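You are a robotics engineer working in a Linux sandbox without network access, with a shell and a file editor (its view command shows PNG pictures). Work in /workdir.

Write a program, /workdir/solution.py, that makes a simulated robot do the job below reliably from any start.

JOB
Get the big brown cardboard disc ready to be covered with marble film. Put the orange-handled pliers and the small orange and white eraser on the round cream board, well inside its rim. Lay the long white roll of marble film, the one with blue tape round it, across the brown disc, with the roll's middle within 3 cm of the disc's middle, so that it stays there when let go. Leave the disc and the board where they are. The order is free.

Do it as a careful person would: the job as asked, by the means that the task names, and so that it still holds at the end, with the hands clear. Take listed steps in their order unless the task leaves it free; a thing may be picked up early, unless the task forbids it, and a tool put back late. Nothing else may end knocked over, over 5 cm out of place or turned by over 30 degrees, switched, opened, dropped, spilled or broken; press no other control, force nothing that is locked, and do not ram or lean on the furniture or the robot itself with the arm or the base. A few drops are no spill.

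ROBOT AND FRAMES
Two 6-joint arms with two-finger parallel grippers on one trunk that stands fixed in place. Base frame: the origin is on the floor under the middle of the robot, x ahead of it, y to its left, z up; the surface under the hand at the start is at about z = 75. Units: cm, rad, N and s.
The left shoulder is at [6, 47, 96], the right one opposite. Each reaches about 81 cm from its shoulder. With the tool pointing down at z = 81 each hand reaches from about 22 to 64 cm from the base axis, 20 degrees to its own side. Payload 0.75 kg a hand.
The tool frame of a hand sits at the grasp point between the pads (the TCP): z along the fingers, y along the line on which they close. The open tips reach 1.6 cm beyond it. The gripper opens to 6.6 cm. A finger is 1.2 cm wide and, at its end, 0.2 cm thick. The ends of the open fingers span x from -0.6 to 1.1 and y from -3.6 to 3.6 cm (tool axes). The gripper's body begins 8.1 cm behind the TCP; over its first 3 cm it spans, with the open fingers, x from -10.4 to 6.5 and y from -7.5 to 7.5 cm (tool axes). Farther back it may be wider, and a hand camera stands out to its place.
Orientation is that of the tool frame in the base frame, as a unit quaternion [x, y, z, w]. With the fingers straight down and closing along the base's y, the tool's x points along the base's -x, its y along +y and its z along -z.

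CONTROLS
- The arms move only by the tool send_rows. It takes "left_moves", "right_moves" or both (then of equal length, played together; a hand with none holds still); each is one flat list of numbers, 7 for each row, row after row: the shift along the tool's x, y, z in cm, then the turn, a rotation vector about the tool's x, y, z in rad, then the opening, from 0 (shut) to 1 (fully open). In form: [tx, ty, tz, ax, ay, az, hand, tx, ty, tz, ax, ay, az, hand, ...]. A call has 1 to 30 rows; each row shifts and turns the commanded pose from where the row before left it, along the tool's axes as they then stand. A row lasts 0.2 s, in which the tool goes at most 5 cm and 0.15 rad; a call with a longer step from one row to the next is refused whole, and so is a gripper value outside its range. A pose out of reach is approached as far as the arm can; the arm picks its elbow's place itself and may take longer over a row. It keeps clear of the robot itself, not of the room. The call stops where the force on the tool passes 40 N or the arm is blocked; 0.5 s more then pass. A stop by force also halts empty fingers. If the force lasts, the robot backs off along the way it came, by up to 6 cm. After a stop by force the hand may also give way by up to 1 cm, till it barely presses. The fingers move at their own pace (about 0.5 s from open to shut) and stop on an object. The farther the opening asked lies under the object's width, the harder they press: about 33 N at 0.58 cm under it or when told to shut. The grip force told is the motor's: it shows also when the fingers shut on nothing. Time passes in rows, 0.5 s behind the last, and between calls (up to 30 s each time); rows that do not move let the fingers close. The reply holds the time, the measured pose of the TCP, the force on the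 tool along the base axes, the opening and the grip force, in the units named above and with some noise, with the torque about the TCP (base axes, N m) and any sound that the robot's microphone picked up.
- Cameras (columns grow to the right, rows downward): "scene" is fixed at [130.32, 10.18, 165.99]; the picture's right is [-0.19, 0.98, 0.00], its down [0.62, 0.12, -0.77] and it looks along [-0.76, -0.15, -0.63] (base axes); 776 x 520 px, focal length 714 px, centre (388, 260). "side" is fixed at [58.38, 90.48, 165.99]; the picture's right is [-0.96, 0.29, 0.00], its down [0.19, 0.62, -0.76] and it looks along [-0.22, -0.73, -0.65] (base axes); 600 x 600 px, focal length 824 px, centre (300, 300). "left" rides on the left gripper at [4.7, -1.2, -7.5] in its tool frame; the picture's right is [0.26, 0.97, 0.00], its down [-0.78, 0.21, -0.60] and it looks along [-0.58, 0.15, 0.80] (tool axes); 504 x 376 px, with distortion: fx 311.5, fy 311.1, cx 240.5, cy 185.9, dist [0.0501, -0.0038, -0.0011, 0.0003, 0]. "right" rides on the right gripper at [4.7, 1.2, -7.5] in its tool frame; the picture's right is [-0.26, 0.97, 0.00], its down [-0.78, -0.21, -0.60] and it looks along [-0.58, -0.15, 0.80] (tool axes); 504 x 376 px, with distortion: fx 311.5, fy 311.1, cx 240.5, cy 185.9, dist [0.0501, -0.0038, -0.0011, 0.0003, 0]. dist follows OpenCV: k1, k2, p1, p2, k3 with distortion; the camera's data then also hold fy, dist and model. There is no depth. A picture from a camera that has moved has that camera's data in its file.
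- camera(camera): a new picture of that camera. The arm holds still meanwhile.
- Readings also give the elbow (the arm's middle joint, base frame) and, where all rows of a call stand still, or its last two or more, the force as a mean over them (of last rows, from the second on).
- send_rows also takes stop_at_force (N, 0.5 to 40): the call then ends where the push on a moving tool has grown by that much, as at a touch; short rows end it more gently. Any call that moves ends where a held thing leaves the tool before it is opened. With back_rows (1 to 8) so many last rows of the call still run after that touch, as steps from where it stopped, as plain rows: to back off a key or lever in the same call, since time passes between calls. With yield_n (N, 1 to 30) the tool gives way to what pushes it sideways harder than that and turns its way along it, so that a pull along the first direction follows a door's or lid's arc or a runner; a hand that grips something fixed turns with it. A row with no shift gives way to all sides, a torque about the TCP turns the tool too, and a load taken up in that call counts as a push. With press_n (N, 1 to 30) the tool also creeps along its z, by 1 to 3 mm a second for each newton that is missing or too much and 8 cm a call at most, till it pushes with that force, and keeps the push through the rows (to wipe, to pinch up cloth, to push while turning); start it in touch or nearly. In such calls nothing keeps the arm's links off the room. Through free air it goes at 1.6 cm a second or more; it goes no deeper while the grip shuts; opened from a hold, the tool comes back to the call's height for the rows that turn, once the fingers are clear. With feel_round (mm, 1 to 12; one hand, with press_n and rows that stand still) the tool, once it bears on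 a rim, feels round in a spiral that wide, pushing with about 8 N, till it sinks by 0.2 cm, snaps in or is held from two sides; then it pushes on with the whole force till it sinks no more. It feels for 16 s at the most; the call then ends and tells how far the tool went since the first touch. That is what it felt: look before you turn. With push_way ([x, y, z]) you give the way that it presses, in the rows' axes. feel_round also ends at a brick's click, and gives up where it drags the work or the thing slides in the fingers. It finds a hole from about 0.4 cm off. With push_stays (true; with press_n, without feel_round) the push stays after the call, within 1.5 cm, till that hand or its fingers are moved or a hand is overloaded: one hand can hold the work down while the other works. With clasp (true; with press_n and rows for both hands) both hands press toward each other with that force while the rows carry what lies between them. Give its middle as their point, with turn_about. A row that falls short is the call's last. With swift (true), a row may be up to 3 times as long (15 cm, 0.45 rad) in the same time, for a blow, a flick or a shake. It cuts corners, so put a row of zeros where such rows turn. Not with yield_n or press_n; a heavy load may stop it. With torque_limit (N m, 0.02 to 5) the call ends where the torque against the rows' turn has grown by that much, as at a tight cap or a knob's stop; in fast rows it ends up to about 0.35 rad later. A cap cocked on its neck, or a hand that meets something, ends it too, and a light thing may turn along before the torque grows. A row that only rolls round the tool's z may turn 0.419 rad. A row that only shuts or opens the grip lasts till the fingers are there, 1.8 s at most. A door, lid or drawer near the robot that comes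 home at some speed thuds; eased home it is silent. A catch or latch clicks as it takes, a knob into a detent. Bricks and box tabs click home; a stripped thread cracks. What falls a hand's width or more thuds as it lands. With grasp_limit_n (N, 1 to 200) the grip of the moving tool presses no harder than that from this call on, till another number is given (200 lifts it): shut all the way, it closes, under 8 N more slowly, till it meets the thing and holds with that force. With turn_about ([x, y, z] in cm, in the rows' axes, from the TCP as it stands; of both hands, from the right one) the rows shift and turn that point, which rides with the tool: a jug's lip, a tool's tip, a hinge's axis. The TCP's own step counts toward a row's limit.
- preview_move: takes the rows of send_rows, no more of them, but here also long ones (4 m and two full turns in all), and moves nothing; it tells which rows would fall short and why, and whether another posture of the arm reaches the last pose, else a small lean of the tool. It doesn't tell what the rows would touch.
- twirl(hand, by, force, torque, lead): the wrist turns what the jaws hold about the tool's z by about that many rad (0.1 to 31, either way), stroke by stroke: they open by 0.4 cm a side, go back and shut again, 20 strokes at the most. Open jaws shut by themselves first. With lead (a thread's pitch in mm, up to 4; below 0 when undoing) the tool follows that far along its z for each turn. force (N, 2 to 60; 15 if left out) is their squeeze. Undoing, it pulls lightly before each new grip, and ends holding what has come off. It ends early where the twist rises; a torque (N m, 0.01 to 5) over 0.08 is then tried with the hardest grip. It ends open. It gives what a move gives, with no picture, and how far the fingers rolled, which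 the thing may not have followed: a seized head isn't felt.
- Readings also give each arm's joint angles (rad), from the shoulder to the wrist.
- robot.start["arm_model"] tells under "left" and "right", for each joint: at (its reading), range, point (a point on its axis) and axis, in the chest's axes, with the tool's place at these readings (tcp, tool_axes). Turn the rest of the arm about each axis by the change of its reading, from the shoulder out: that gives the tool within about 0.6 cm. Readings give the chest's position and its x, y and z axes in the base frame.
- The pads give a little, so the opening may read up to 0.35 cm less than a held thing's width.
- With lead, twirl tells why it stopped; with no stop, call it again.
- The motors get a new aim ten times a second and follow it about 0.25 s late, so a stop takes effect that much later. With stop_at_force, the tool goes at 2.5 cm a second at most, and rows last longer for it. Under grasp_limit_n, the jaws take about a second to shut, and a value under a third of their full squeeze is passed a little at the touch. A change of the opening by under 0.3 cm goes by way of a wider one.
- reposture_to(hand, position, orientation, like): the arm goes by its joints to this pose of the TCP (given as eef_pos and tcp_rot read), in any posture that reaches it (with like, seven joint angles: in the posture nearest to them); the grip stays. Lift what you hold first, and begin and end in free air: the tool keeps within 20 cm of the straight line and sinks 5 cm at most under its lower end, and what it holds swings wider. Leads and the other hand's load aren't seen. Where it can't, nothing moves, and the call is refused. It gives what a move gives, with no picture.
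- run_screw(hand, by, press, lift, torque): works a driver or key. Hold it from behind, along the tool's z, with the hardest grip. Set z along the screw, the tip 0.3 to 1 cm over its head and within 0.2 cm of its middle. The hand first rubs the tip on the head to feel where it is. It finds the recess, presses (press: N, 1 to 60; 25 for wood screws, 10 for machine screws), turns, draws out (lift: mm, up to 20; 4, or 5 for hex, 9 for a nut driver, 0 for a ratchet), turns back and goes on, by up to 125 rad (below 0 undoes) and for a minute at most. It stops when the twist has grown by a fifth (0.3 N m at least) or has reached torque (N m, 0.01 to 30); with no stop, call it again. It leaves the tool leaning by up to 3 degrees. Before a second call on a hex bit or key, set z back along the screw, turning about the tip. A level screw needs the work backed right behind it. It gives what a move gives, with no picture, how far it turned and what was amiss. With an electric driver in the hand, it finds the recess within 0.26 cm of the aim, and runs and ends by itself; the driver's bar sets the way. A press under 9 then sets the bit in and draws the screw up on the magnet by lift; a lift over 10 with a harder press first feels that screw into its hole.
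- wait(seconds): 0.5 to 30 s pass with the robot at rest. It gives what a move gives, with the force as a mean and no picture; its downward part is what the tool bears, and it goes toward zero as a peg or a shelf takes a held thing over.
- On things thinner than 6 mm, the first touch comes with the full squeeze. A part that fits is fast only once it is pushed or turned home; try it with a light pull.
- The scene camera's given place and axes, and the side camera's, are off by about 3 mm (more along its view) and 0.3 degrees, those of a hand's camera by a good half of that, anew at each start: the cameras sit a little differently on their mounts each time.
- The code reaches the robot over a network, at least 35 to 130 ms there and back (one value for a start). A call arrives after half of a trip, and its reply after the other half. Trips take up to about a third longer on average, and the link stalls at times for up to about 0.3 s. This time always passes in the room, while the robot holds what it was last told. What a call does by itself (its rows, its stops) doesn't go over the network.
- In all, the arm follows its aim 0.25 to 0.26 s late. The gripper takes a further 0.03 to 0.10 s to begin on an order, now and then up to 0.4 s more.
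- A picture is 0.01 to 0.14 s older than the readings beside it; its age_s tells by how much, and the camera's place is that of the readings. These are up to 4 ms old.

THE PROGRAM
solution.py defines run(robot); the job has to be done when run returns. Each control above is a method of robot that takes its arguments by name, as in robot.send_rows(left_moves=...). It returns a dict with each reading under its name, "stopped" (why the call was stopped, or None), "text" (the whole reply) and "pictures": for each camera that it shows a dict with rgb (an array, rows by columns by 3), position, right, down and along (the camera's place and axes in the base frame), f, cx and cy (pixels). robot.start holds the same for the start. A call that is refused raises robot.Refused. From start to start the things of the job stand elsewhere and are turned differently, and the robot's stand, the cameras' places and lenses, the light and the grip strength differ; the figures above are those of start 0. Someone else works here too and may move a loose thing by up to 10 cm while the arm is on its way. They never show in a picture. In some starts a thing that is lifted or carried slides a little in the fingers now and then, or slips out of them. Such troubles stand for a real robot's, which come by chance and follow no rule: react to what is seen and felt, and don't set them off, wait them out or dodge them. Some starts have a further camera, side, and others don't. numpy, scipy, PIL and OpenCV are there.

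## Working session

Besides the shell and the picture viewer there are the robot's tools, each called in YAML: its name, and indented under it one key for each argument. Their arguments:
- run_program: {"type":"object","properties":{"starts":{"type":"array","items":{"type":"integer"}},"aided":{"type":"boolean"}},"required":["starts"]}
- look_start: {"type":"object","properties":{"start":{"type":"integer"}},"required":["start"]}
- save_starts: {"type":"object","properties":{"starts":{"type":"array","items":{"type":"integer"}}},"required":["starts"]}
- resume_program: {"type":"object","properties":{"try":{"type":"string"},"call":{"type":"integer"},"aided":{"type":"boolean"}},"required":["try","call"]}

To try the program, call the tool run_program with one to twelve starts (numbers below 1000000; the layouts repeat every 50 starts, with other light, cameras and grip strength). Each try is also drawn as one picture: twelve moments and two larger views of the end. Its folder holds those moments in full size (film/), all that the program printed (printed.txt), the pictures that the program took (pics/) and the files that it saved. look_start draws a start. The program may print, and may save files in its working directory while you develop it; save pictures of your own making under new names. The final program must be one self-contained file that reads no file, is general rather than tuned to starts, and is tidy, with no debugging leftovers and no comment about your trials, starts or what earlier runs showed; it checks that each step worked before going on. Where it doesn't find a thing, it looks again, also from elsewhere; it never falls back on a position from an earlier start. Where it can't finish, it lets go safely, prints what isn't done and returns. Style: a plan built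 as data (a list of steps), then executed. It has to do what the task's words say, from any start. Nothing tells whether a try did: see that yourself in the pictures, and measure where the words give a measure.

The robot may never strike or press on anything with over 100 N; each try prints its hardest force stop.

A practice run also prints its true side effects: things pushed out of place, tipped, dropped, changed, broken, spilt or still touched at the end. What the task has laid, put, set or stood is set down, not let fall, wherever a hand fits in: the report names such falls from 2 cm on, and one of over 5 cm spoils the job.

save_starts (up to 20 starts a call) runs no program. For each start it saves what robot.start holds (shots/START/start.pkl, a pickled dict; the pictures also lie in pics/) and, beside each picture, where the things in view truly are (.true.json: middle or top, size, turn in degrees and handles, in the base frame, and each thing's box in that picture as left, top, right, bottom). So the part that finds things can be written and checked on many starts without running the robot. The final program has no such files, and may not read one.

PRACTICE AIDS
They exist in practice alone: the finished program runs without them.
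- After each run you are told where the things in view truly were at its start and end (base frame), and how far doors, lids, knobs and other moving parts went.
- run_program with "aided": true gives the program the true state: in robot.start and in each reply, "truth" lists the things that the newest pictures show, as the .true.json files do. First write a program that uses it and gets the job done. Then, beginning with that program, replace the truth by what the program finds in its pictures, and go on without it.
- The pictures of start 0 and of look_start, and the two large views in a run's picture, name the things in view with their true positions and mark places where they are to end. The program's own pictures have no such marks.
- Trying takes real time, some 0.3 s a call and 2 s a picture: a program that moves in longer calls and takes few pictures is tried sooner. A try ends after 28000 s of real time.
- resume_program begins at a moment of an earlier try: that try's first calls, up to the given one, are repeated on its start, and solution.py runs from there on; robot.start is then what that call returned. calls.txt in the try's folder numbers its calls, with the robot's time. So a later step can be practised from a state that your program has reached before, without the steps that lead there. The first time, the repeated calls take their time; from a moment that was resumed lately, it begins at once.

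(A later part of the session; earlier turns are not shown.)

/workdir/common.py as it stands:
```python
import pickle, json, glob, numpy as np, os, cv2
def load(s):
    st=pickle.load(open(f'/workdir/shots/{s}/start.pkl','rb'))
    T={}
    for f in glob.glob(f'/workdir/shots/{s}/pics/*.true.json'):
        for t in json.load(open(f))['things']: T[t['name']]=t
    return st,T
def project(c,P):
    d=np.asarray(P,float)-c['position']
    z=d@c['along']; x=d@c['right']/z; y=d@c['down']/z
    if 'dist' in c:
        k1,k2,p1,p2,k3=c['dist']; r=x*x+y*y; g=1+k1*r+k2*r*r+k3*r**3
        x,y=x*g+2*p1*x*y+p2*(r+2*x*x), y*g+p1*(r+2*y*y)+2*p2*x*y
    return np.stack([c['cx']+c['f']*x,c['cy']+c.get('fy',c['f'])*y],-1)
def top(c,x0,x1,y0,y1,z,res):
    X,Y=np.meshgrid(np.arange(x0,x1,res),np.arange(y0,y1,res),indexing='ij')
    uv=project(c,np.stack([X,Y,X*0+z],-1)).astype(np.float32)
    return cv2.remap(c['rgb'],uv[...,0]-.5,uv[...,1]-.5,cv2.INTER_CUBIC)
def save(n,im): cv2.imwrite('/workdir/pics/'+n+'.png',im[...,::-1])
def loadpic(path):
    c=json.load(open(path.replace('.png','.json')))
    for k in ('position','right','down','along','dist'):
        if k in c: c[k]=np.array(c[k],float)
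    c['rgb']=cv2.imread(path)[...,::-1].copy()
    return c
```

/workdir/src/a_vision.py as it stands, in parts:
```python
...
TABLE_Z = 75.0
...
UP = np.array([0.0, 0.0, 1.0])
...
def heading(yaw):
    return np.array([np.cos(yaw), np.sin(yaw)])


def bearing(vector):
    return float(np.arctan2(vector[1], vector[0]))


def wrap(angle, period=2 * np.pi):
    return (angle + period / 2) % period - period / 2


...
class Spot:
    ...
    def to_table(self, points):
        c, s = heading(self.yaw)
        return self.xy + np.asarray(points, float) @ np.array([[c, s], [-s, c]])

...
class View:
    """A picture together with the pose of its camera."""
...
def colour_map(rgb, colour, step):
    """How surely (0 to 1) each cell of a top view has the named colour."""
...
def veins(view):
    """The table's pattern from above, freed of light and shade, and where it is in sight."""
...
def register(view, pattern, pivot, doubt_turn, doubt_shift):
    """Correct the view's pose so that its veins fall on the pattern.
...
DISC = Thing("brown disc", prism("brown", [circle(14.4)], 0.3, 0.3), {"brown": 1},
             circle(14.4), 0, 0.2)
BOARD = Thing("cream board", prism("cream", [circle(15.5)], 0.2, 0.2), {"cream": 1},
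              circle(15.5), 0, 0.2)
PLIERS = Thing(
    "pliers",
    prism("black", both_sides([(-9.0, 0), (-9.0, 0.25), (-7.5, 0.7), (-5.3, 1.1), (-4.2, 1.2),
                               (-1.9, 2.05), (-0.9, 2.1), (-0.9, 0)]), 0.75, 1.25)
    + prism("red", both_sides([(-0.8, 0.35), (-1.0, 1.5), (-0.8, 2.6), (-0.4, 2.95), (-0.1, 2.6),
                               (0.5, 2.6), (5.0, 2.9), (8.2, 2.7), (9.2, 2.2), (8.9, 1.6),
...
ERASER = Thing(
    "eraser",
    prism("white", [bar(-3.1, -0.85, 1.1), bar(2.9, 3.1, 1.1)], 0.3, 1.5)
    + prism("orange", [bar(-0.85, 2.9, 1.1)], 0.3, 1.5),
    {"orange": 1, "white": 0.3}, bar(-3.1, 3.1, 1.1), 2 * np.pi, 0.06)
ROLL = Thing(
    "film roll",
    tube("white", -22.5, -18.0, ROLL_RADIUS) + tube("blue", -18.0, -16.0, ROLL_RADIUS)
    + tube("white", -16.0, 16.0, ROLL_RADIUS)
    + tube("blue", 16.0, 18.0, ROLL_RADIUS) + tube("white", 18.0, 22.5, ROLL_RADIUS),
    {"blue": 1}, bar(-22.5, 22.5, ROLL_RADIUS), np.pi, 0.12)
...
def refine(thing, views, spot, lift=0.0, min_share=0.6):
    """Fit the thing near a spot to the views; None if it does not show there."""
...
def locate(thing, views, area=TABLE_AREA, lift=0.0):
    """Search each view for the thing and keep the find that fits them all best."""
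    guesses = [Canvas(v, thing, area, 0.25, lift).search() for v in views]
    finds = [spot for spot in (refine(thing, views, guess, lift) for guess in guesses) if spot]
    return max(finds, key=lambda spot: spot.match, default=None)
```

View /workdir/pics/a.png

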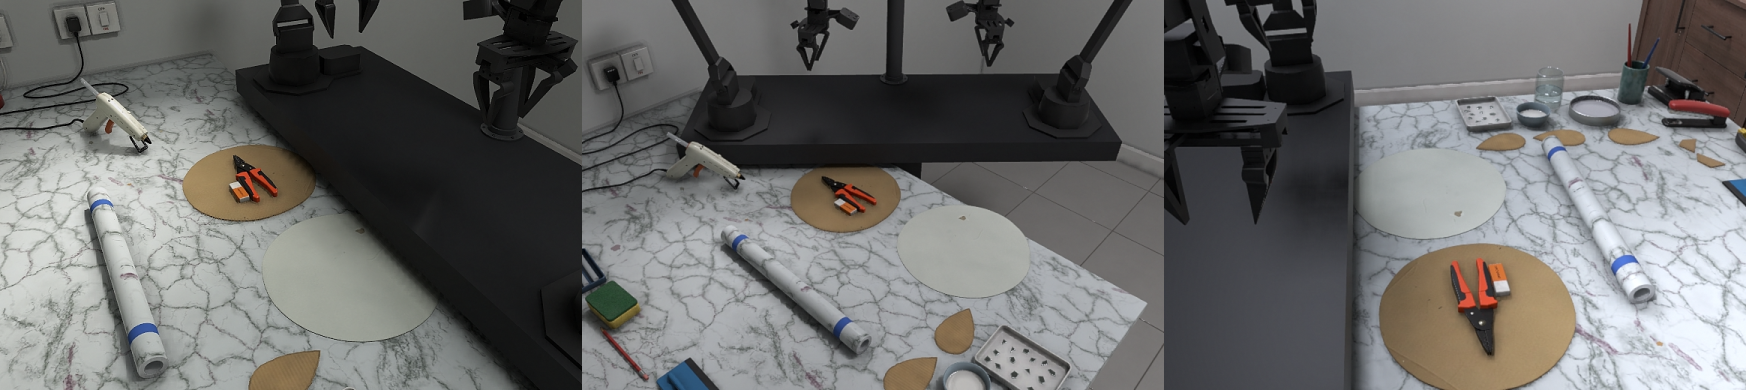

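```bash
cd /workdir; cat > src/b_arm.py <<'E'


# ---------------------------------------------------------------- the arms

class StepFailed(Exception):
    """A step did not work; the executor makes the hands safe, looks again and retries."""


FULL_GAP = 6.6
TIP = 1.6                                  # the fingertips reach this far beyond the TCP
TRAVEL_Z = TABLE_Z + 26.0
DOWN = Rotation.from_quat([0, 1, 0, 0])
WRIST_TO_TOOL = Rotation.from_matrix([[0, 0, 1], [0, 1, 0], [-1, 0, 0]])
FRICTION_LAG = np.radians([0.1, 0.95, 0.5, 0.15, 0.25, 0.2])   # how far a moving joint trails its aim


def tool_turn(facing, lean=0.0, bank=0.0):
    """Fingers down with the camera facing a heading, leant that way and banked to its left."""
    return Rotation.from_euler("ZXY", [facing, bank, -lean]) * DOWN


class Arm:
    """One arm.  Poses are true ones in the scene's frame unless they are called readings."""

    def __init__(self, robot, name):
        self.robot, self.name, self.reply = robot, name, robot.start
        model = robot.start["arm_model"][name]
        points = np.array(model["point"])
        upper = points[3] - points[1]
        self.shoulder = points[1] + robot.start["chest position"]
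        self.upper, self.fore = np.linalg.norm(upper), np.linalg.norm(points[5] - points[3])
        self.hand = np.linalg.norm(model["tcp"] - points[5])
        self.lowest_rise = np.arcsin(upper[2] / self.upper) + model["at"][1] - model["range"][1][1]
        self.error_turn, self.error_shift = Rotation.identity(), np.zeros(3)
        self.aim = self.reading()
        self.way, self.sag = np.zeros(6), np.zeros(6)
        self.opening = 1.0
        self.fingers = View(robot.start["pictures"][name]).black

    def reading(self):
        return (np.array(self.reply[self.name + "_eef_pos"], float),
                Rotation.from_quat(self.reply[self.name + "_tcp_rot"]))

    def pose(self):
        position, turn = self.reading()
        return position + self.error_shift, self.error_turn * turn

    def gap(self):
        return self.reply[self.name + "_finger_gap"]

    def joints(self, position, turn):
        """Swing, rise of the upper arm, bend of the elbow and the three wrist angles."""
        wrist = position - self.hand * turn.apply(UP) - self.shoulder
        span = np.clip(np.linalg.norm(wrist), 5.0, self.upper + self.fore - 1e-3)
        rise = (np.arctan2(wrist[2], np.hypot(*wrist[:2]))
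                + np.arccos((self.upper ** 2 + span ** 2 - self.fore ** 2) / (2 * self.upper * span)))
        bend = np.arccos((span ** 2 - self.upper ** 2 - self.fore ** 2) / (2 * self.upper * self.fore))
        forearm = Rotation.from_euler("ZY", [bearing(wrist), bend - rise])
        return np.array([bearing(wrist), rise, bend,
                         *(forearm.inv() * turn * WRIST_TO_TOOL.inv()).as_euler("XYX")])

    def place_of(self, joints):
        swing, rise, bend = joints[:3]
        upper = Rotation.from_euler("ZY", [swing, -rise])
        forearm = Rotation.from_euler("ZY", [swing, bend - rise])
        turn = forearm * Rotation.from_euler("XYX", joints[3:]) * WRIST_TO_TOOL
        return (self.shoulder + upper.apply([self.upper, 0, 0]) + forearm.apply([self.fore, 0, 0])
                + self.hand * turn.apply(UP)), turn

    def as_read(self, position, turn):
        return np.asarray(position, float) - self.error_shift, self.error_turn.inv() * turn

    def send(self, rows, **options):
        for first in range(0, len(rows), 30):
            flat = [float(value) for row in rows[first:first + 30] for value in row]
            self.reply = self.robot.send_rows(**{self.name + "_moves": flat}, **options)
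            if self.reply["stopped"]:
                self.aim = self.reading()
                self.way, self.sag = np.zeros(6), np.zeros(6)
                raise StepFailed(f"the {self.name} arm was stopped: {self.reply['stopped']}")

    def follow(self, path, touching=False):
        """Run through joint postures, one a row, with each joint's aim ahead by its friction lag."""
        rows, turning_point = [], self.joints(*self.reading())
        for joints in path:
            moved = np.abs(joints - turning_point) > 0.0015
            self.way = np.where(moved, np.sign(joints - turning_point), self.way)
            turning_point = np.where(moved, joints, turning_point)
            position, turn = self.place_of(joints + self.sag + self.way * FRICTION_LAG)
            shift, spin = position - self.aim[0], (self.aim[1].inv() * turn).as_rotvec()
            parts = 1 + int(max(np.linalg.norm(shift) / 4.8, np.linalg.norm(spin) / 0.145))
            for part in range(parts):
                axes = self.aim[1] * Rotation.from_rotvec(spin * part / parts)
                rows.append([*axes.inv().apply(shift / parts), *(spin / parts), self.opening])
            self.aim = position, turn
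        self.send(rows)
        if not touching:
            lead = wrap(self.joints(*self.aim) - self.joints(*self.reading()))
            self.sag = np.clip(lead - self.way * FRICTION_LAG, -0.07, 0.07)

    def move(self, position, turn, speed=1.5, touching=False):
        """A straight move, at so many cm a row."""
        (start, start_turn), (end, end_turn) = self.reading(), self.as_read(position, turn)
        spin = (start_turn.inv() * end_turn).as_rotvec()
        count = 1 + int(max(np.linalg.norm(end - start), 25 * np.linalg.norm(spin)) / speed)
        self.follow([self.joints(start + (end - start) * s, start_turn * Rotation.from_rotvec(spin * s))
                     for s in np.arange(1, count + 1) / count], touching)

    def settle(self, position, turn, speed=1.5, tolerance=0.15):
        """Move, and correct what is left till the hand is there."""
        for _ in range(3):
            self.move(position, turn, speed)
            here, here_turn = self.pose()
            if (np.linalg.norm(here - position) < tolerance
                    and (here_turn.inv() * turn).magnitude() < tolerance / 10):
                break

    def swing_to(self, position, turn):
        """A move by the joints, for free air."""
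        start, end = self.joints(*self.reading()), self.joints(*self.as_read(position, turn))
        count = 1 + int(np.max(np.abs(end - start) / [0.07, 0.1, 0.1, 0.1, 0.1, 0.11]))
        self.follow([start + (end - start) * s for s in np.arange(1, count + 1) / count])

    def set_gap(self, gap, rows=1):
        """Open or shut the fingers, evenly over so many rows."""
        start, self.opening = self.gap() / FULL_GAP, float(np.clip(gap / FULL_GAP, 0, 1))
        self.send([[0] * 6 + [np.clip(v, 0, 1)] for v in np.linspace(start, self.opening, rows + 1)[1:]])

    def look(self, pattern, fresh=True):
        """A picture from the hand's camera; with a pattern, it also renews the hand's true pose."""
        view = View(self.robot.camera(camera=self.name)["pictures"][self.name], self.fingers)
        tcp = self.reading()[0]
        view.axes = self.error_turn.as_matrix() @ view.axes
        view.position = tcp + self.error_turn.apply(view.position - tcp) + self.error_shift
        fix = register(view, pattern, tcp + self.error_shift, *((0.05, 0.8) if fresh else (0.006, 0.12)))
        if fix:
            self.error_turn, self.error_shift = fix[0] * self.error_turn, self.error_shift + fix[1]
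        return view, fix

    def park(self):
        """Rise, then tuck the hand away over the robot's own base, out of the cameras' sight."""
        inward = -np.sign(self.shoulder[1]) * np.radians(85)
        position, turn = self.pose()
        spot = np.append(self.shoulder[:2] + 25 * heading(inward), TRAVEL_Z + 3)
        if np.linalg.norm(position - spot) < 4:
            return
        self.swing_to(spot, tool_turn(inward))
E
cat > src/x_exp1.py <<'E'

np.set_printoptions(suppress=True,precision=2,linewidth=200)
def run(robot):
    L,Rr=Arm(robot,'left'),Arm(robot,'right')
    L.park(); Rr.park()
    def scene(): return View(robot.camera(camera='scene')['pictures']['scene'])
    sc=scene(); pat=veins(sc)[0]
    W={t:locate(t,[sc]) for t in (DISC,BOARD,PLIERS,ERASER,ROLL)}
    for t in W: print(t.name,W[t])
    def rep(a,tag,p,R):
        q,Q=a.pose(); print(tag,'err',q-p,np.degrees((Q*R.inv()).as_rotvec()),'F',a.reply[a.name+'_ft_force'],a.reply[a.name+'_ft_torque'],'gap',a.gap())
    def look(a,fresh):
        v,fix=a.look(pat,fresh); print('  fix',fix and (np.degrees(fix[0].as_rotvec()),fix[1])); return v
    def grasp(a,th,along,z,lean=0,bank=0,gap=6.6,face=0):
        def pose(): return np.append(W[th].to_table([along,0]),z),tool_turn(W[th].yaw+face,lean,bank)
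        p,R=pose()
        a.set_gap(6.6)
        a.settle(p+10*UP,R,2.5); look(a,True); a.settle(p+10*UP,R); rep(a,'hover',p+10*UP,R); v=look(a,True)
        f=refine(th,[v],W[th],min_share=0.3); print('  seen',f,f and f.match,'was',W[th])
        if f and th is not ROLL: W[th]=f
        p,R=pose(); a.move(p+4*UP,R,1); rep(a,'low',p+4*UP,R); v=look(a,False)
        f=refine(th,[v],W[th],min_share=0.3); print('  seen',f,f and f.match)
        if f and th is not ROLL: W[th]=f
        a.set_gap(gap)
        p,R=pose(); a.move(p+2*UP,R,0.5); rep(a,'2',p+2*UP,R)
        a.move(p+.7*UP,R,0.4); rep(a,'.7',p+.7*UP,R)
        a.move(p,R,0.25,True); rep(a,'0',p,R)
        robot.camera(camera=a.name)
        a.set_gap(0,6); a.set_gap(0); rep(a,'shut',p,R)
        robot.camera(camera=a.name)
        a.move(p+1.5*UP,R,0.5); rep(a,'lift',p+1.5*UP,R)
        robot.camera(camera=a.name); scene(); robot.camera(camera='side')
        return p,R
    def drop(a,p,R,gap):
        a.move(p+.7*UP,R,0.4); rep(a,'.7',p+.7*UP,R)
        a.move(p,R,0.25,True); rep(a,'0',p,R)
        a.set_gap(gap,8); rep(a,'open',p,R)
        a.move(p+5*UP,R,0.7); rep(a,'up',p+5*UP,R); a.move(p+10*UP,R,2)
    a=Rr
    a.swing_to([33,-20,100],tool_turn(1.2))
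    p,R=grasp(a,PLIERS,-1.9,75.3+TIP)
    p=p+[-3,22,0]; a.move(p+1.5*UP,R,1.5); rep(a,'carried',p+1.5*UP,R); robot.camera(camera=a.name); scene(); robot.camera(camera='side')
    drop(a,p,R,6)
    p,R=grasp(a,ERASER,0.3,75.3+TIP+.1,gap=5)
    p=p+[-4,20,0]; a.move(p+1.5*UP,R,1.5); rep(a,'carried',p+1.5*UP,R)
    drop(a,p,R,4)
    for along,lean in ((-10,0),(-5,0.1),(0,0.3)):
        W[ROLL].yaw=wrap(W[ROLL].yaw-np.pi/2,np.pi)+np.pi/2
        p,R=grasp(a,ROLL,along,77.3,lean)
        a.move(p+3.5*UP,R,0.5); rep(a,'lift',p+3.5*UP,R); scene(); robot.camera(camera='side')
        drop(a,p,R,6.6)
        a.move(p+[-10,-5,22],R,3); a.park(); sc=scene(); f=locate(ROLL,[sc]); print('roll now',f,'was',W[ROLL]); W[ROLL]=f
        a.swing_to([45,-20,100],tool_turn(1.2))
    a.park(); sc=scene()
    for t in W: print(t.name,locate(t,[sc]))
E
cat src/a_vision.py src/b_arm.py src/x_exp1.py > solution.py; python3 - <<'E'
import sys; sys.path.insert(0,'/workdir')
from solution import *
from common import load
class R: pass
r=R(); r.start=load(0)[0]
a=Arm(r,'right'); q=a.joints(*a.reading()); print(q,a.place_of(q)[0],a.reading()[0],a.place_of(q)[1].as_quat(),a.lowest_rise,a.upper,a.fore,a.hand)
E
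```

```text
[ 0.88  1.21  1.28 -0.    1.5   0.88] [ 31.75 -15.64 102.3 ] [ 31.75 -15.64 102.3 ] [-0.  1. -0. -0.] 0.15311754680618472 30.584639935758602 29.99552299927441 19.9710265134269
```

run_program:
  starts: [24]

```text
start 24: the program ran to its end; ended at 187 s after 162 calls; force stops 0; side effects: eraser tipped; picture: runs/005_start24/film.png
truly, at the start (base frame, cm): eraser middle [35.3, -15.5, 75.9], turned -90.0 degrees; cream board top [34.7, 11.5, 75.2], turned 176.0 degrees; pliers middle [30.1, -20.0, 76.0], turned -90.0 degrees; taped marble film roll middle [51.4, -15.1, 77.1], turned -90.0 degrees; brown cardboard disc top [31.0, -20.0, 75.3], turned -90.0 degrees; pliers handle middle [32.5, -17.9, 76.0], turned to -0.0 degrees (shut 0.0, open 22.0); cardboard disc middle [31.0, -20.0, 75.2], turned -90.0 degrees; glue gun stand middle [49.3, -44.2, 76.6], turned to -0.0 degrees (shut 0.0, open 135.0); cream board disc middle [32.6, 11.7, 75.1], turned 176.0 degrees; glue gun switch middle [52.5, -52.8, 83.9], slid to -0.0 (shut 0.0, open 0.9); glue gun middle [53.1, -50.4, 77.8], turned 124.0 degrees; glue gun trigger middle [53.9, -51.6, 79.4], turned to -0.0 degrees (shut 0.0, open 16.0); plain cardboard petal middle [45.3, 27.5, 75.1], turned -76.0 degrees
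truly, at the end (base frame, cm): eraser middle [31.7, 5.1, 76.3], turned -92.0 degrees; cream board top [34.1, 11.1, 75.2], turned 175.0 degrees; pliers middle [25.9, 2.1, 75.9], turned -89.0 degrees; taped marble film roll middle [52.1, -14.5, 77.1], turned -88.0 degrees; brown cardboard disc top [29.3, -20.2, 75.3], turned -91.0 degrees; cardboard disc middle [29.3, -20.1, 75.2], turned -91.0 degrees; pliers handle middle [28.3, 4.2, 75.8], turned to -0.0 degrees (shut 0.0, open 22.0); cream board disc middle [32.0, 11.4, 75.1], turned 175.0 degrees
truly, parts that move: pliers handle turns from 0 (shut) to 22 (open) degrees: -0 at the start, -0 to -0 on the way, -0 at the end; glue gun stand turns from 0 (shut) to 135 (open) degrees: -0 at the start, -0 to -0 on the way, -0 at the end; glue gun switch slides from 0 (shut) to 9 (open) mm: -0 at the start, -0 to -0 on the way, -0 at the end; glue gun trigger turns from 0 (shut) to 16 (open) degrees: -0 at the start, -0 to -0 on the way, -0 at the end
03 -0.02  0.07] [ 0.12  0.08 -0.24] F [-14.4, -8.0, 4.8] [-0.11, 0.4, 0.04] gap 6.59
shut err [0.17 0.11 0.05] [ 0.08 -0.49 -0.17] F [-11.9, -6.8, 5.1] [0.17, -0.09, -0.02] gap 3.96
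lift err [-0.14 -0.1  -0.77] [-0.7   0.36 -0.25] F [5.0, 4.5, -11.5] [0.04, -0.35, -0.02] gap 3.97
lift err [-0.09  0.01 -0.05] [0.1  0.4  0.01] F [8.6, 4.4, -9.2] [-0.19, 0.18, 0.05] gap 3.93
.7 err [0.14 0.02 0.75] [ 0.5  -0.71 -0.01] F [4.2, 2.1, 4.0] [-0.08, 0.34, 0.04] gap 3.93
0 err [ 0.15 -0.03 -0.02] [ 0.07 -0.33 -0.17] F [-20.7, -10.3, 2.8] [0.27, -0.2, -0.05] gap 3.93
open err [0.25 0.09 0.07] [ 0.31 -0.4   0.16] F [-13.3, -6.2, 3.3] [0.1, -0.04, -0.04] gap 6.6
up err [ 0.02 -0.11 -0.43] [-0.38  0.21  0.24] F [-0.6, 0.2, -8.5] [0.24, -0.34, -0.05] gap 6.6
roll now (52.2, -15.4) at 92 deg was (51.9, -15.3) at 91 deg
  fix (array([ 0.67, -0.72, -0.21]), array([-0.05, -0.09, -0.34]))
hover err [ 0.05  0.   -0.01] [0.06 0.21 0.  ] F [-22.0, -11.5, -1.2] [0.21, -0.25, -0.15] gap 6.6
  fix (array([ 0.01,  0.2 , -0.08]), array([ 0.07, -0.02, -0.03]))
  seen (52.0, -15.1) at 91 deg 0.7568568587303162 was (52.2, -15.4) at 92 deg
low err [-0.03 -0.01  0.04] [-0.07 -0.14  0.27] F [6.0, 1.9, 5.6] [-0.24, 0.33, 0.12] gap 6.6
  fix (array([0.03, 0.12, 0.48]), array([-0.12,  0.01,  0.08]))
  seen (52.0, -14.9) at 92 deg 0.7035167813301086
2 err [-0.05  0.12 -0.03] [0.05 0.16 0.03] F [5.7, 2.6, 4.8] [-0.07, 0.33, 0.14] gap 6.6
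.7 err [-0.03 -0.06 -0.07] [-0.13  0.3   0.13] F [1.6, 0.8, 5.1] [-0.24, 0.31, 0.15] gap 6.6
0 err [ 0.08 -0.13 -0.01] [-0.07 -0.29 -0.35] F [0.9, -0.4, 5.4] [-0.17, 0.32, 0.15] gap 6.6
shut err [ 0.   -0.09 -0.25] [ 0.16 -0.22 -0.17] F [-5.1, -3.8, 5.4] [0.17, -0.15, 0.1] gap 3.89
lift err [-0.15 -0.17 -0.97] [-0.29  0.53 -0.5 ] F [-1.3, 0.2, -11.7] [0.2, -0.3, -0.18] gap 3.89
lift err [ 0.04 -0.2  -0.04] [-0.36 -0.11 -0.  ] F [-3.0, -2.1, -11.7] [0.19, -0.34, -0.11] gap 3.89
.7 err [0.03 0.27 0.68] [ 0.33 -0.42  0.29] F [0.1, -1.4, 3.2] [-0.2, 0.31, 0.14] gap 3.89
0 err [0.04 0.13 0.11] [ 0.65 -0.21  0.08] F [4.7, 2.0, 3.7] [-0.17, 0.3, 0.15] gap 3.89
open err [0.04 0.08 0.03] [ 0.49 -0.02 -0.23] F [-2.8, -0.9, 4.0] [-0.18, 0.25, 0.14] gap 6.58
up err [ 0.15  0.01 -0.23] [ 0.24 -0.15 -0.  ] F [-3.3, -1.8, -8.4] [0.21, -0.3, -0.12] gap 6.58
roll now (52.4, -15.1) at 92 deg was (52.2, -15.4) at 92 deg
brown disc (29.6, -20.7) at 0 deg
cream board (32.1, 10.7) at -0 deg
pliers (26.8, 1.3) at 92 deg
eraser (31.4, 6.6) at 268 deg
film roll (52.4, -15.1) at 92 deg
```

```bash
cd /workdir; cut -c1-150 runs/005_start24/printed.txt | head -78; ls runs/005_start24/pics | grep png | tr '\n' ' '
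```

```text
brown disc (31.2, -20.6) at 1 deg
cream board (32.6, 11.0) at -1 deg
pliers (30.9, -21.0) at 91 deg
eraser (35.3, -16.2) at 92 deg
film roll (51.6, -15.7) at 90 deg
  fix (array([-2.38, -2.17,  7.45]), array([ 0.33, -0.94,  0.09]))
hover err [-0.05  0.03 -0.04] [-0.21  0.02 -0.  ] F [-9.9, -10.0, 2.0] [-0.29, 0.25, 0.09] gap 6.6
  fix (array([ 0.07, -0.14,  0.09]), array([-0.01, -0.07, -0.01]))
  seen (31.1, -21.0) at 90 deg 0.9486882090568542 was (30.9, -21.0) at 91 deg
low err [0.05 0.02 0.  ] [0.27 0.13 0.15] F [2.7, 2.9, 5.9] [-0.29, 0.23, 0.04] gap 6.6
  fix (array([0.28, 0.25, 0.49]), array([-0.1 , -0.  , -0.05]))
  seen (31.2, -21.0) at 91 deg 0.9576141834259033
2 err [ 0.01 -0.05  0.01] [ 0.03 -0.22 -0.43] F [-8.7, -9.8, 5.6] [-0.19, 0.34, -0.03] gap 6.6
.7 err [0.13 0.14 0.03] [ 0.19 -0.36  0.06] F [-8.2, -7.9, 5.2] [-0.29, 0.28, 0.1] gap 6.6
0 err [-0.14 -0.06  0.23] [0.15 0.13 0.37] F [-1.5, 0.5, 10.0] [-0.25, -0.02, 0.14] gap 6.6
shut err [-0.01 -0.15  0.2 ] [0.06 0.2  0.37] F [-5.1, -3.7, 9.6] [0.08, -0.57, 0.14] gap 4.18
lift err [-0.21 -0.21 -0.23] [-0.62  0.64  0.35] F [-2.3, -3.6, -12.0] [0.21, -0.26, -0.11] gap 4.18
carried err [ 0.11 -0.25 -0.29] [-0.54 -0.34 -0.12] F [-9.0, -19.9, 0.7] [0.25, -0.06, -0.03] gap 4.17
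.7 err [0.1  0.24 0.13] [ 0.5  -0.17  0.22] F [-5.2, -10.2, 2.6] [-0.52, 0.1, 0.03] gap 4.17
0 err [-0.14  0.04  0.18] [ 0.08  0.19 -0.28] F [2.8, 5.4, 6.2] [-0.26, 0.26, 0.03] gap 4.17
open err [ 0.04 -0.1   0.18] [ 0.08  0.19 -0.53] F [4.9, 6.9, 7.7] [-0.38, 0.22, 0.09] gap 6.0
up err [-0.18 -0.15 -0.44] [-0.68  0.54 -0.55] F [-0.7, -3.9, -8.7] [0.39, -0.1, -0.01] gap 6.0
  fix (array([ 0.1 , -0.4 , -1.36]), array([ 0.08,  0.42, -0.29]))
hover err [ 0.01 -0.04 -0.03] [0.09 0.16 0.05] F [11.7, 12.8, -2.7] [-0.3, 0.21, 0.1] gap 6.6
  fix (array([-0.03,  0.19,  0.18]), array([ 0.05, -0.12,  0.02]))
  seen (34.8, -16.2) at 93 deg 0.9407820701599121 was (35.3, -16.2) at 92 deg
low err [0.07 0.02 0.21] [ 0.28 -0.43 -0.55] F [3.1, 2.8, 5.6] [-0.27, 0.32, -0.03] gap 6.6
  fix (array([-0.03,  0.12, -0.09]), array([-0.14,  0.1 ,  0.08]))
  seen (34.7, -16.2) at 89 deg 0.9570297002792358
2 err [-0.08 -0.06 -0.08] [-0.23  0.25  0.45] F [-0.6, 0.7, 5.4] [-0.3, 0.29, 0.06] gap 5.0
.7 err [0.14 0.06 0.04] [ 0.29 -0.22 -0.27] F [3.9, 3.3, 5.2] [-0.22, 0.32, -0.03] gap 5.0
0 err [ 0.03 -0.07  0.05] [-0.14  0.17 -0.03] F [1.8, 0.1, 5.4] [-0.25, 0.26, -0.01] gap 5.0
shut err [ 0.06 -0.11 -0.05] [-0.29  0.    0.13] F [2.6, 1.9, 6.7] [-0.25, 0.24, -0.04] gap 2.08
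lift err [-0.15 -0.39 -0.36] [-0.96  0.45  0.11] F [6.0, 4.5, -8.5] [0.31, -0.23, -0.05] gap 2.08
carried err [0.02 0.13 0.19] [ 0.45 -0.2   0.14] F [-13.1, -26.7, 1.5] [0.29, -0.18, 0.02] gap 2.08
.7 err [0.12 0.42 0.65] [ 0.69 -0.27  0.15] F [-3.3, -8.6, 8.8] [-0.64, 0.26, 0.05] gap 2.08
0 err [0.15 0.46 1.32] [ 1.27 -0.49  0.17] F [1.0, -0.9, 17.6] [-0.29, 0.15, 0.03] gap 2.07
open err [0.59 0.44 1.36] [ 1.72 -1.04 -0.23] F [7.8, 11.1, 18.5] [-0.43, 0.22, 0.12] gap 3.95
up err [-0.27 -0.39 -1.32] [-1.44  0.42 -0.23] F [-1.6, -3.5, -8.8] [0.25, -0.26, -0.03] gap 3.99
  fix (array([-1.73,  0.1 , -1.02]), array([-0.11, -0.01,  0.35]))
hover err [-0.09 -0.16 -0.1 ] [-0.36  0.15 -0.1 ] F [16.0, 6.7, -4.1] [0.1, -0.02, 0.0] gap 6.63
  fix (array([-0.4 ,  0.26,  0.03]), array([0.01, 0.03, 0.03]))
  seen (51.6, -15.9) at 90 deg 0.6681693196296692 was (51.6, -15.7) at 90 deg
low err [0.26 0.16 0.61] [ 0.27 -0.68 -0.26] F [4.6, 3.0, 5.3] [-0.24, 0.32, 0.04] gap 6.63
  fix (array([0.54, 0.03, 0.45]), array([-0.05, -0.14, -0.03]))
  seen None None
2 err [-0.18 -0.05 -0.15] [-0.12  0.04  0.24] F [-4.4, -2.6, 5.2] [-0.09, 0.35, 0.04] gap 6.63
.7 err [0.17 0.28 0.15] [ 0.38 -0.1   0.01] F [-18.0, -7.8, 4.6] [-0.22, 0.32, 0.08] gap 6.63
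0 err [ 0.   -0.07 -0.03] [-0.01 -0.37 -0.07] F [5.5, 2.8, 4.6] [-0.05, 0.38, -0.04] gap 6.63
shut err [-0.12 -0.21 -0.31] [-0.28  0.18 -0.17] F [-8.0, -3.1, 3.8] [0.2, -0.41, 0.0] gap 3.81
lift err [-0.26 -0.31 -0.84] [-0.73  0.89 -0.04] F [-3.4, -1.6, -10.7] [0.04, -0.34, -0.02] gap 3.81
lift err [ 0.08 -0.01 -0.06] [ 0.14 -0.04  0.  ] F [-2.8, -1.7, -10.5] [0.07, -0.41, 0.03] gap 3.94
.7 err [0.1  0.1  0.68] [ 0.26 -0.76 -0.14] F [0.6, -0.7, 4.7] [-0.11, 0.36, 0.02] gap 3.94
0 err [0.21 0.22 0.2 ] [ 0.48 -0.5   0.27] F [-11.8, -5.4, 4.6] [-0.06, 0.37, 0.01] gap 3.94
open err [0.3  0.25 0.2 ] [ 0.48 -0.5   0.27] F [-18.5, -7.8, 3.5] [0.14, -0.33, -0.05] gap 6.59
up err [ 0.01 -0.01 -0.2 ] [ 0.46 -0.02  0.01] F [-3.8, -0.8, -8.0] [0.22, -0.33, -0.05] gap 6.59
roll now (51.9, -15.3) at 91 deg was (51.6, -15.7) at 90 deg
  fix (array([ 0.43, -0.64, -0.35]), array([ 0.08,  0.  , -0.3 ]))
hover err [ 0.08 -0.05  0.11] [ 0.07 -0.18  0.07] F [-3.0, -2.3, -7.8] [0.08, -0.38, 0.02] gap 6.59
  fix (array([-0.05,  0.13, -0.03]), array([0.05, 0.  , 0.02]))
  seen (51.7, -15.0) at 91 deg 0.7376260757446289 was (51.9, -15.3) at 91 deg
low err [0.08 0.15 0.52] [ 0.54 -0.49 -0.28] F [5.4, 1.7, 5.4] [-0.22, 0.33, 0.11] gap 6.59
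  fix (array([-0.62, -0.17,  0.02]), array([-0.15,  0.16,  0.06]))
  seen (51.8, -15.4) at 91 deg 0.6474281549453735
2 err [-0.13  0.04 -0.08] [-0.12 -0.02 -0.08] F [5.1, 3.0, 5.1] [-0.22, 0.31, 0.09] gap 6.59
.7 err [ 0.05 -0.05  0.02] [0.21 0.   0.16] F [-16.7, -8.5, 4.1] [-0.23, 0.33, 0.08] gap 6.59
0 err [ 0.03 -0.02  0.07] [ 0.12  0.08 -0.24] F [-14.4, -8.0, 4.8] [-0.11, 0.4, 0.04] gap 6.59
shut err [0.17 0.11 0.05] [ 0.08 -0.49 -0.17] F [-11.9, -6.8, 5.1] [0.17, -0.09, -0.02] gap 3.96
lift err [-0.14 -0.1  -0.77] [-0.7   0.36 -0.25] F [5.0, 4.5, -11.5] [0.04, -0.35, -0.02] gap 3.97
lift err [-0.09  0.01 -0.05] [0.1  0.4  0.01] F [8.6, 4.4, -9.2] [-0.19, 0.18, 0.05] gap 3.93
.7 err [0.14 0.02 0.75] [ 0.5  -0.71 -0.01] F [4.2, 2.1, 4.0] [-0.08, 0.34, 0.04] gap 3.93
0 err [ 0.15 -0.03 -0.02] [ 0.07 -0.33 -0.17] F [-20.7, -10.3, 2.8] [0.27, -0.2, -0.05] gap 3.93
open err [0.25 0.09 0.07] [ 0.31 -0.4   0.16] F [-13.3, -6.2, 3.3] [0.1, -0.04, -0.04] gap 6.6
up err [ 0.02 -0.11 -0.43] [-0.38  0.21  0.24] F [-0.6, 0.2, -8.5] [0.24, -0.34, -0.05] gap 6.6
roll now (52.2, -15.4) at 92 deg was (51.9, -15.3) at 91 deg
  fix (array([ 0.67, -0.72, -0.21]), array([-0.05, -0.09, -0.34]))
hover err [ 0.05  0.   -0.01] [0.06 0.21 0.  ] F [-22.0, -11.5, -1.2] [0.21, -0.25, -0.15] gap 6.6
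  fix (array([ 0.01,  0.2 , -0.08]), array([ 0.07, -0.02, -0.03]))
000_left.png 000_right.png 000_scene.png 000_side.png 004_scene.png 011_right.png 013_right.png 016_right.png 022_right.png 025_right.png 027_right.png 028_scene.png 029_side.png 031_right.png 032_scene.png 033_side.png 045_right.png 048_right.png 050_right.png 056_right.png 060_right.png 062_right.png 063_scene.png 064_side.png 077_right.png 081_right.png 083_right.png 090_right.png 093_right.png 095_right.png 096_scene.png 097_side.png 099_scene.png 100_side.png 110_scene.png 117_right.png 119_right.png 121_right.png 127_right.png 131_right.png 133_right.png 134_scene.png 135_side.png 137_scene.png 138_side.png 147_scene.png 151_right.png 154_right.png 156_right.png 161_right.png 165_right.png 167_right.png 168_scene.png 169_side.png 171_scene.png 172_side.png 181_scene.png 184_scene.png 
```

View /workdir/runs/005_start24/film.png

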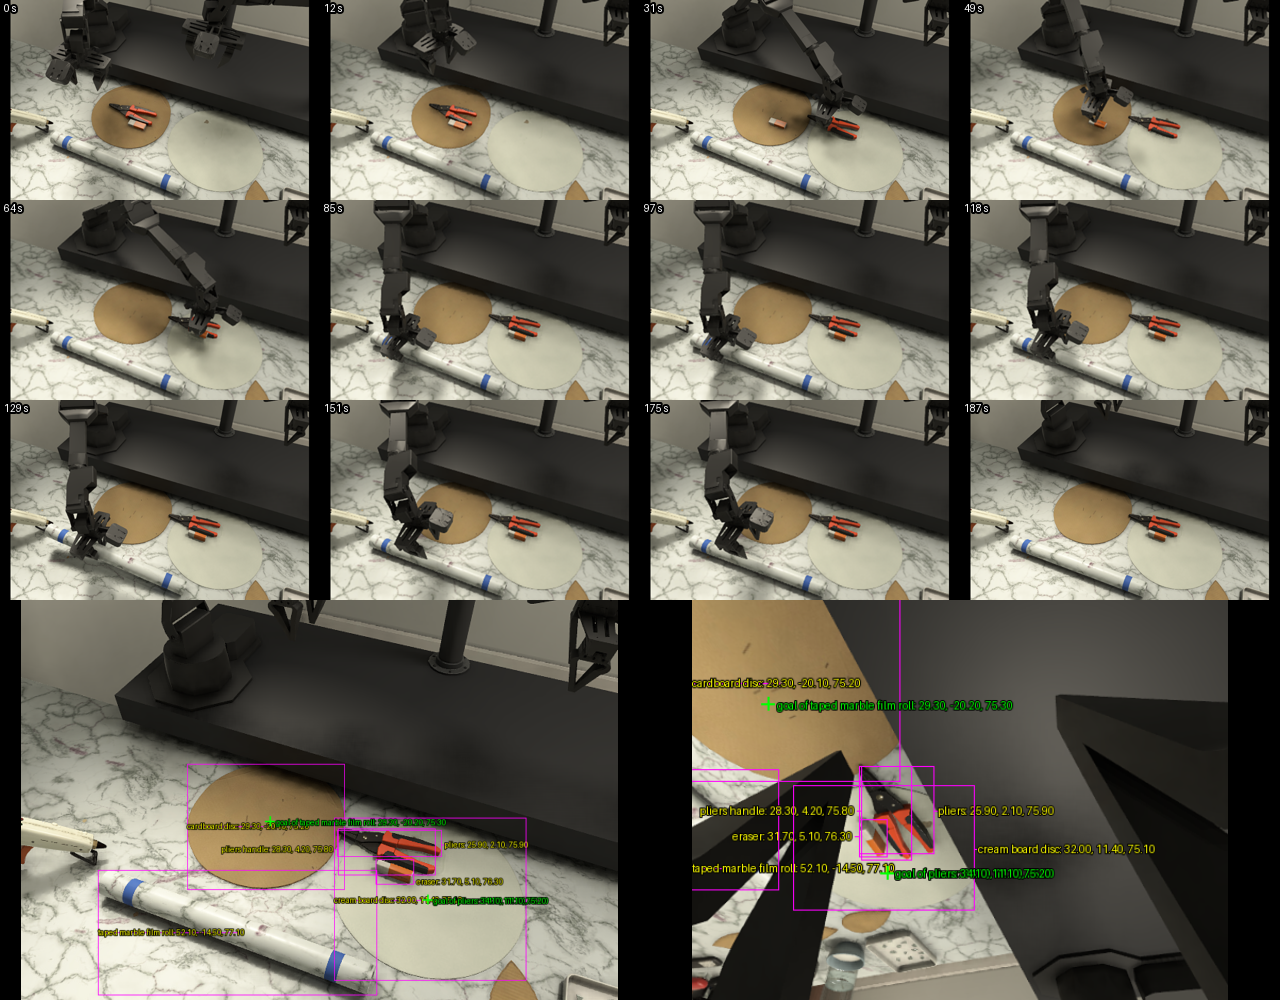

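```bash
cd /workdir; python3 - <<'E'
from common import *
P='runs/005_start24/pics/'
def im(n,crop=None,size=(504,376)):
    a=loadpic(P+n+'.png')['rgb']
    if crop: a=a[crop[1]:crop[3],crop[0]:crop[2]]
    return cv2.resize(a,size,interpolation=cv2.INTER_CUBIC)
c=(0,200,400,500)
ims=[im('022_right'),im('025_right'),im('031_right'),im('033_side',(100,200,400,425)),im('100_side',c),im('138_side',c),im('172_side',c),im('099_scene'),im('081_right')]
save('a',np.vstack([np.hstack(ims[i:i+3]) for i in range(0,9,3)]))
import sys; sys.path.insert(0,'src')
from a_vision import *
# triangulate roll bands from scene+side
def bands(n):
    c=loadpic(P+n+'.png'); v=View(c); m=(colour_map(v.rgb,'blue',1)>.5).astype(np.uint8)
    k,l,stt,ce=cv2.connectedComponentsWithStats(m); out=[]
    for i in range(1,k):
        if stt[i,4]>80:
            d=v.axes@np.array([(ce[i,0]-c['cx'])/c['f'],(ce[i,1]-c['cy'])/c['f'],1]); p=v.position+d*(78.3-v.position[2])/d[2]
            if abs(p[0]-52)<10: out.append(p[:2].round(1))
    return sorted(out,key=lambda p:p[1])
for n in ('004_scene','096_scene','099_scene','110_scene','134_scene','137_scene','168_scene','171_scene'): print(n,bands(n))
print(loadpic(P+'004_scene.png')['position'])
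E
```

```text
004_scene [array([ 52.2, -33.2]), array([52.1,  1.3])]
096_scene [array([ 51.5, -34.8]), array([51.8,  1.2])]
099_scene [array([ 49.7, -35.2]), array([51.8,  1.4])]
110_scene [array([ 52.8, -32.7]), array([52.1,  1.7])]
134_scene [array([ 52.4, -33.5]), array([51.9,  1.6])]
137_scene [array([ 50.5, -35.9]), array([51.6,  1.6])]
168_scene [array([ 52.6, -33.4]), array([51.9,  1.4])]
171_scene [array([ 51.5, -35.5]), array([50.7,  0.9])]
[ 85.25  13.99 151.51]
```

View /workdir/pics/a.png

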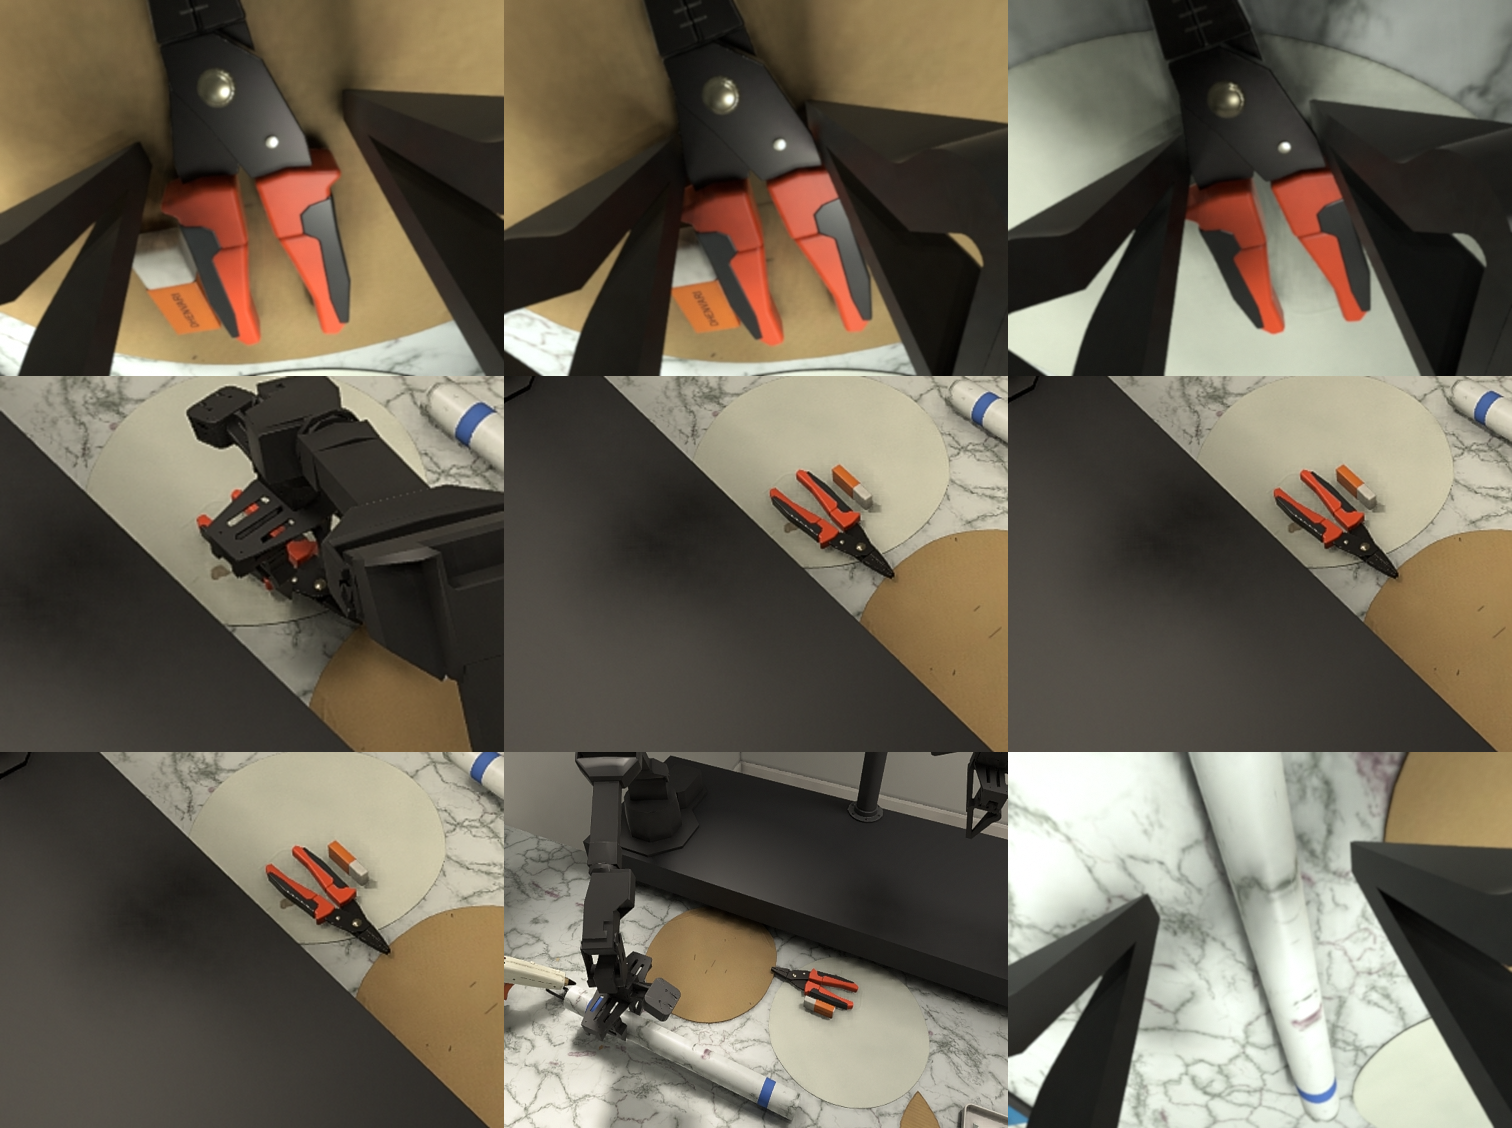

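```bash
cd /workdir; python3 - <<'E'
from common import *
# plate: front face corners in start 0 / 22 scene pictures, assuming symmetry about y=0 and a vertical face
from scipy.optimize import least_squares
c0=load(0)[0]['pictures']['scene']; c22=load(22)[0]['pictures']['scene']; c10=load(10)[0]['pictures']['scene']
obs=[(c0,-1,1,(157,185)),(c0,-1,0,(160,208)),(c0,1,1,(772,256)),(c0,1,0,(766,279)),(c22,1,1,(719,189)),(c22,1,0,(715,213)),(c10,-1,1,(44,1260-1040)),(c10,-1,0,(50,1286-1040)),(c10,1,1,(702,1187-1040)),(c10,1,0,(697,1213-1040))]
s=least_squares(lambda x:np.concatenate([project(c,[x[0],sg*x[1],x[2+t]])-uv for c,sg,t,uv in obs]),[15,55,78,83]); print(s.x,np.abs(s.fun).max())
s=open('src/b_arm.py').read()
old=s[s.index('    def follow('):s.index('    def settle(')]
new='''    def follow(self, path, touching=False):
        """Run through joint postures, one a row, with each joint's aim ahead by its friction lag."""
        rows, old_way = [], self.way
        mark = self.posture if touching else self.joints(*self.reading())
        for joints in path:
            moved = np.abs(joints - mark) > 0.0015
            self.way = np.where(moved, np.sign(joints - mark), self.way)
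            mark = np.where(moved, joints, mark)
            position, turn = self.place_of(joints + self.sag + self.way * self.lag)
            shift, spin = position - self.aim[0], (self.aim[1].inv() * turn).as_rotvec()
            parts = 1 + int(max(np.linalg.norm(shift) / 4.8, np.linalg.norm(spin) / 0.145))
            for part in range(parts):
                axes = self.aim[1] * Rotation.from_rotvec(spin * part / parts)
                rows.append([*axes.inv().apply(shift / parts), *(spin / parts), self.opening])
            self.aim, self.posture = (position, turn), joints
        self.send(rows)
        if not touching:
            miss = wrap(self.posture - self.joints(*self.reading()))
            lead = self.sag + self.way * self.lag + miss
            self.lag = np.clip(self.lag + 0.3 * miss * self.way * (self.way * old_way < 0),
                               0.6 * FRICTION_LAG, 1.5 * FRICTION_LAG)
            self.sag = np.clip(lead - self.way * self.lag, -0.07, 0.07)

    def move(self, position, turn, speed=1.5, touching=False):
        """A straight move, at so many cm a row."""
        start, start_turn = self.place_of(self.posture) if touching else self.reading()
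        end, end_turn = self.as_read(position, turn)
        spin = (start_turn.inv() * end_turn).as_rotvec()
        count = 1 + int(max(np.linalg.norm(end - start), 25 * np.linalg.norm(spin)) / speed)
        self.follow([self.joints(start + (end - start) * s, start_turn * Rotation.from_rotvec(spin * s))
                     for s in np.arange(1, count + 1) / count], touching)

'''
s=s.replace(old,new).replace("        self.way, self.sag = np.zeros(6), np.zeros(6)\n        self.opening","        self.posture = self.joints(*self.aim)\n        self.way, self.sag, self.lag = np.zeros(6), np.zeros(6), FRICTION_LAG\n        self.opening")
open('src/b_arm.py','w').write(s)
E
cat > src/x_exp2.py <<'E'

np.set_printoptions(suppress=True,precision=2,linewidth=250)
def run(robot):
    L,Rr=Arm(robot,'left'),Arm(robot,'right')
    L.park(); Rr.park()
    sc=View(robot.camera(camera='scene')['pictures']['scene']); pat=veins(sc)[0]
    W={t:locate(t,[sc]) for t in (DISC,BOARD)}
    for a,xy,z0,face,lean in ((Rr,W[DISC].xy+[-6,-6],75.3,1.57,0),(Rr,W[DISC].xy+[-6,6],75.3,1.57,.44),(Rr,W[BOARD].xy+[0,-6],75.2,1.2,.44),(L,W[BOARD].xy,75.2,1.2,0),(L,W[DISC].xy+[-5,9],75.3,-1.3,.44)):
        R=tool_turn(face,lean); p=np.append(xy,z0+1.6*np.cos(lean)+.6*np.sin(lean))
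        a.set_gap(6.6); a.swing_to(p+10*UP,R); a.look(pat); a.settle(p+10*UP,R); v,fix=a.look(pat); print('fix',fix and fix[1])
        a.set_gap(5)
        for h in (4,2,1.2): a.move(p+h*UP,R,0.7); print(h,a.pose()[0]-p-h*UP)
        out=[]
        for h in np.arange(1.0,-.9,-.2):
            a.move(p+h*UP,R,touching=True); e=a.pose()[0]-p-h*UP; out.append([h,*e,a.reply[a.name+'_ft_force'][2]])
            if e[2]>0.55: break
        print(np.array(out).T)
        q=a.pose()[0]
        for k in range(3):
            a.move(q+0.3*UP,R); print(' up',a.pose()[0]-q,a.reply[a.name+'_ft_force'][2])
        a.move(p+10*UP,R); print('lag',np.degrees(a.lag)); a.park()
    a=Rr; p,R=a.pose()
    try: a.send([[0,0,.5,0,0,0,1]]*10,stop_at_force=0.5)
    except StepFailed as e: print(e); print(a.reply['text'][:200])
    print(p,a.pose()[0])
E
cat src/a_vision.py src/b_arm.py src/x_exp2.py > solution.py
```

```text
[18.28402298 60.02314297 78.43772195 83.83087189] 6.0359885835771365
```

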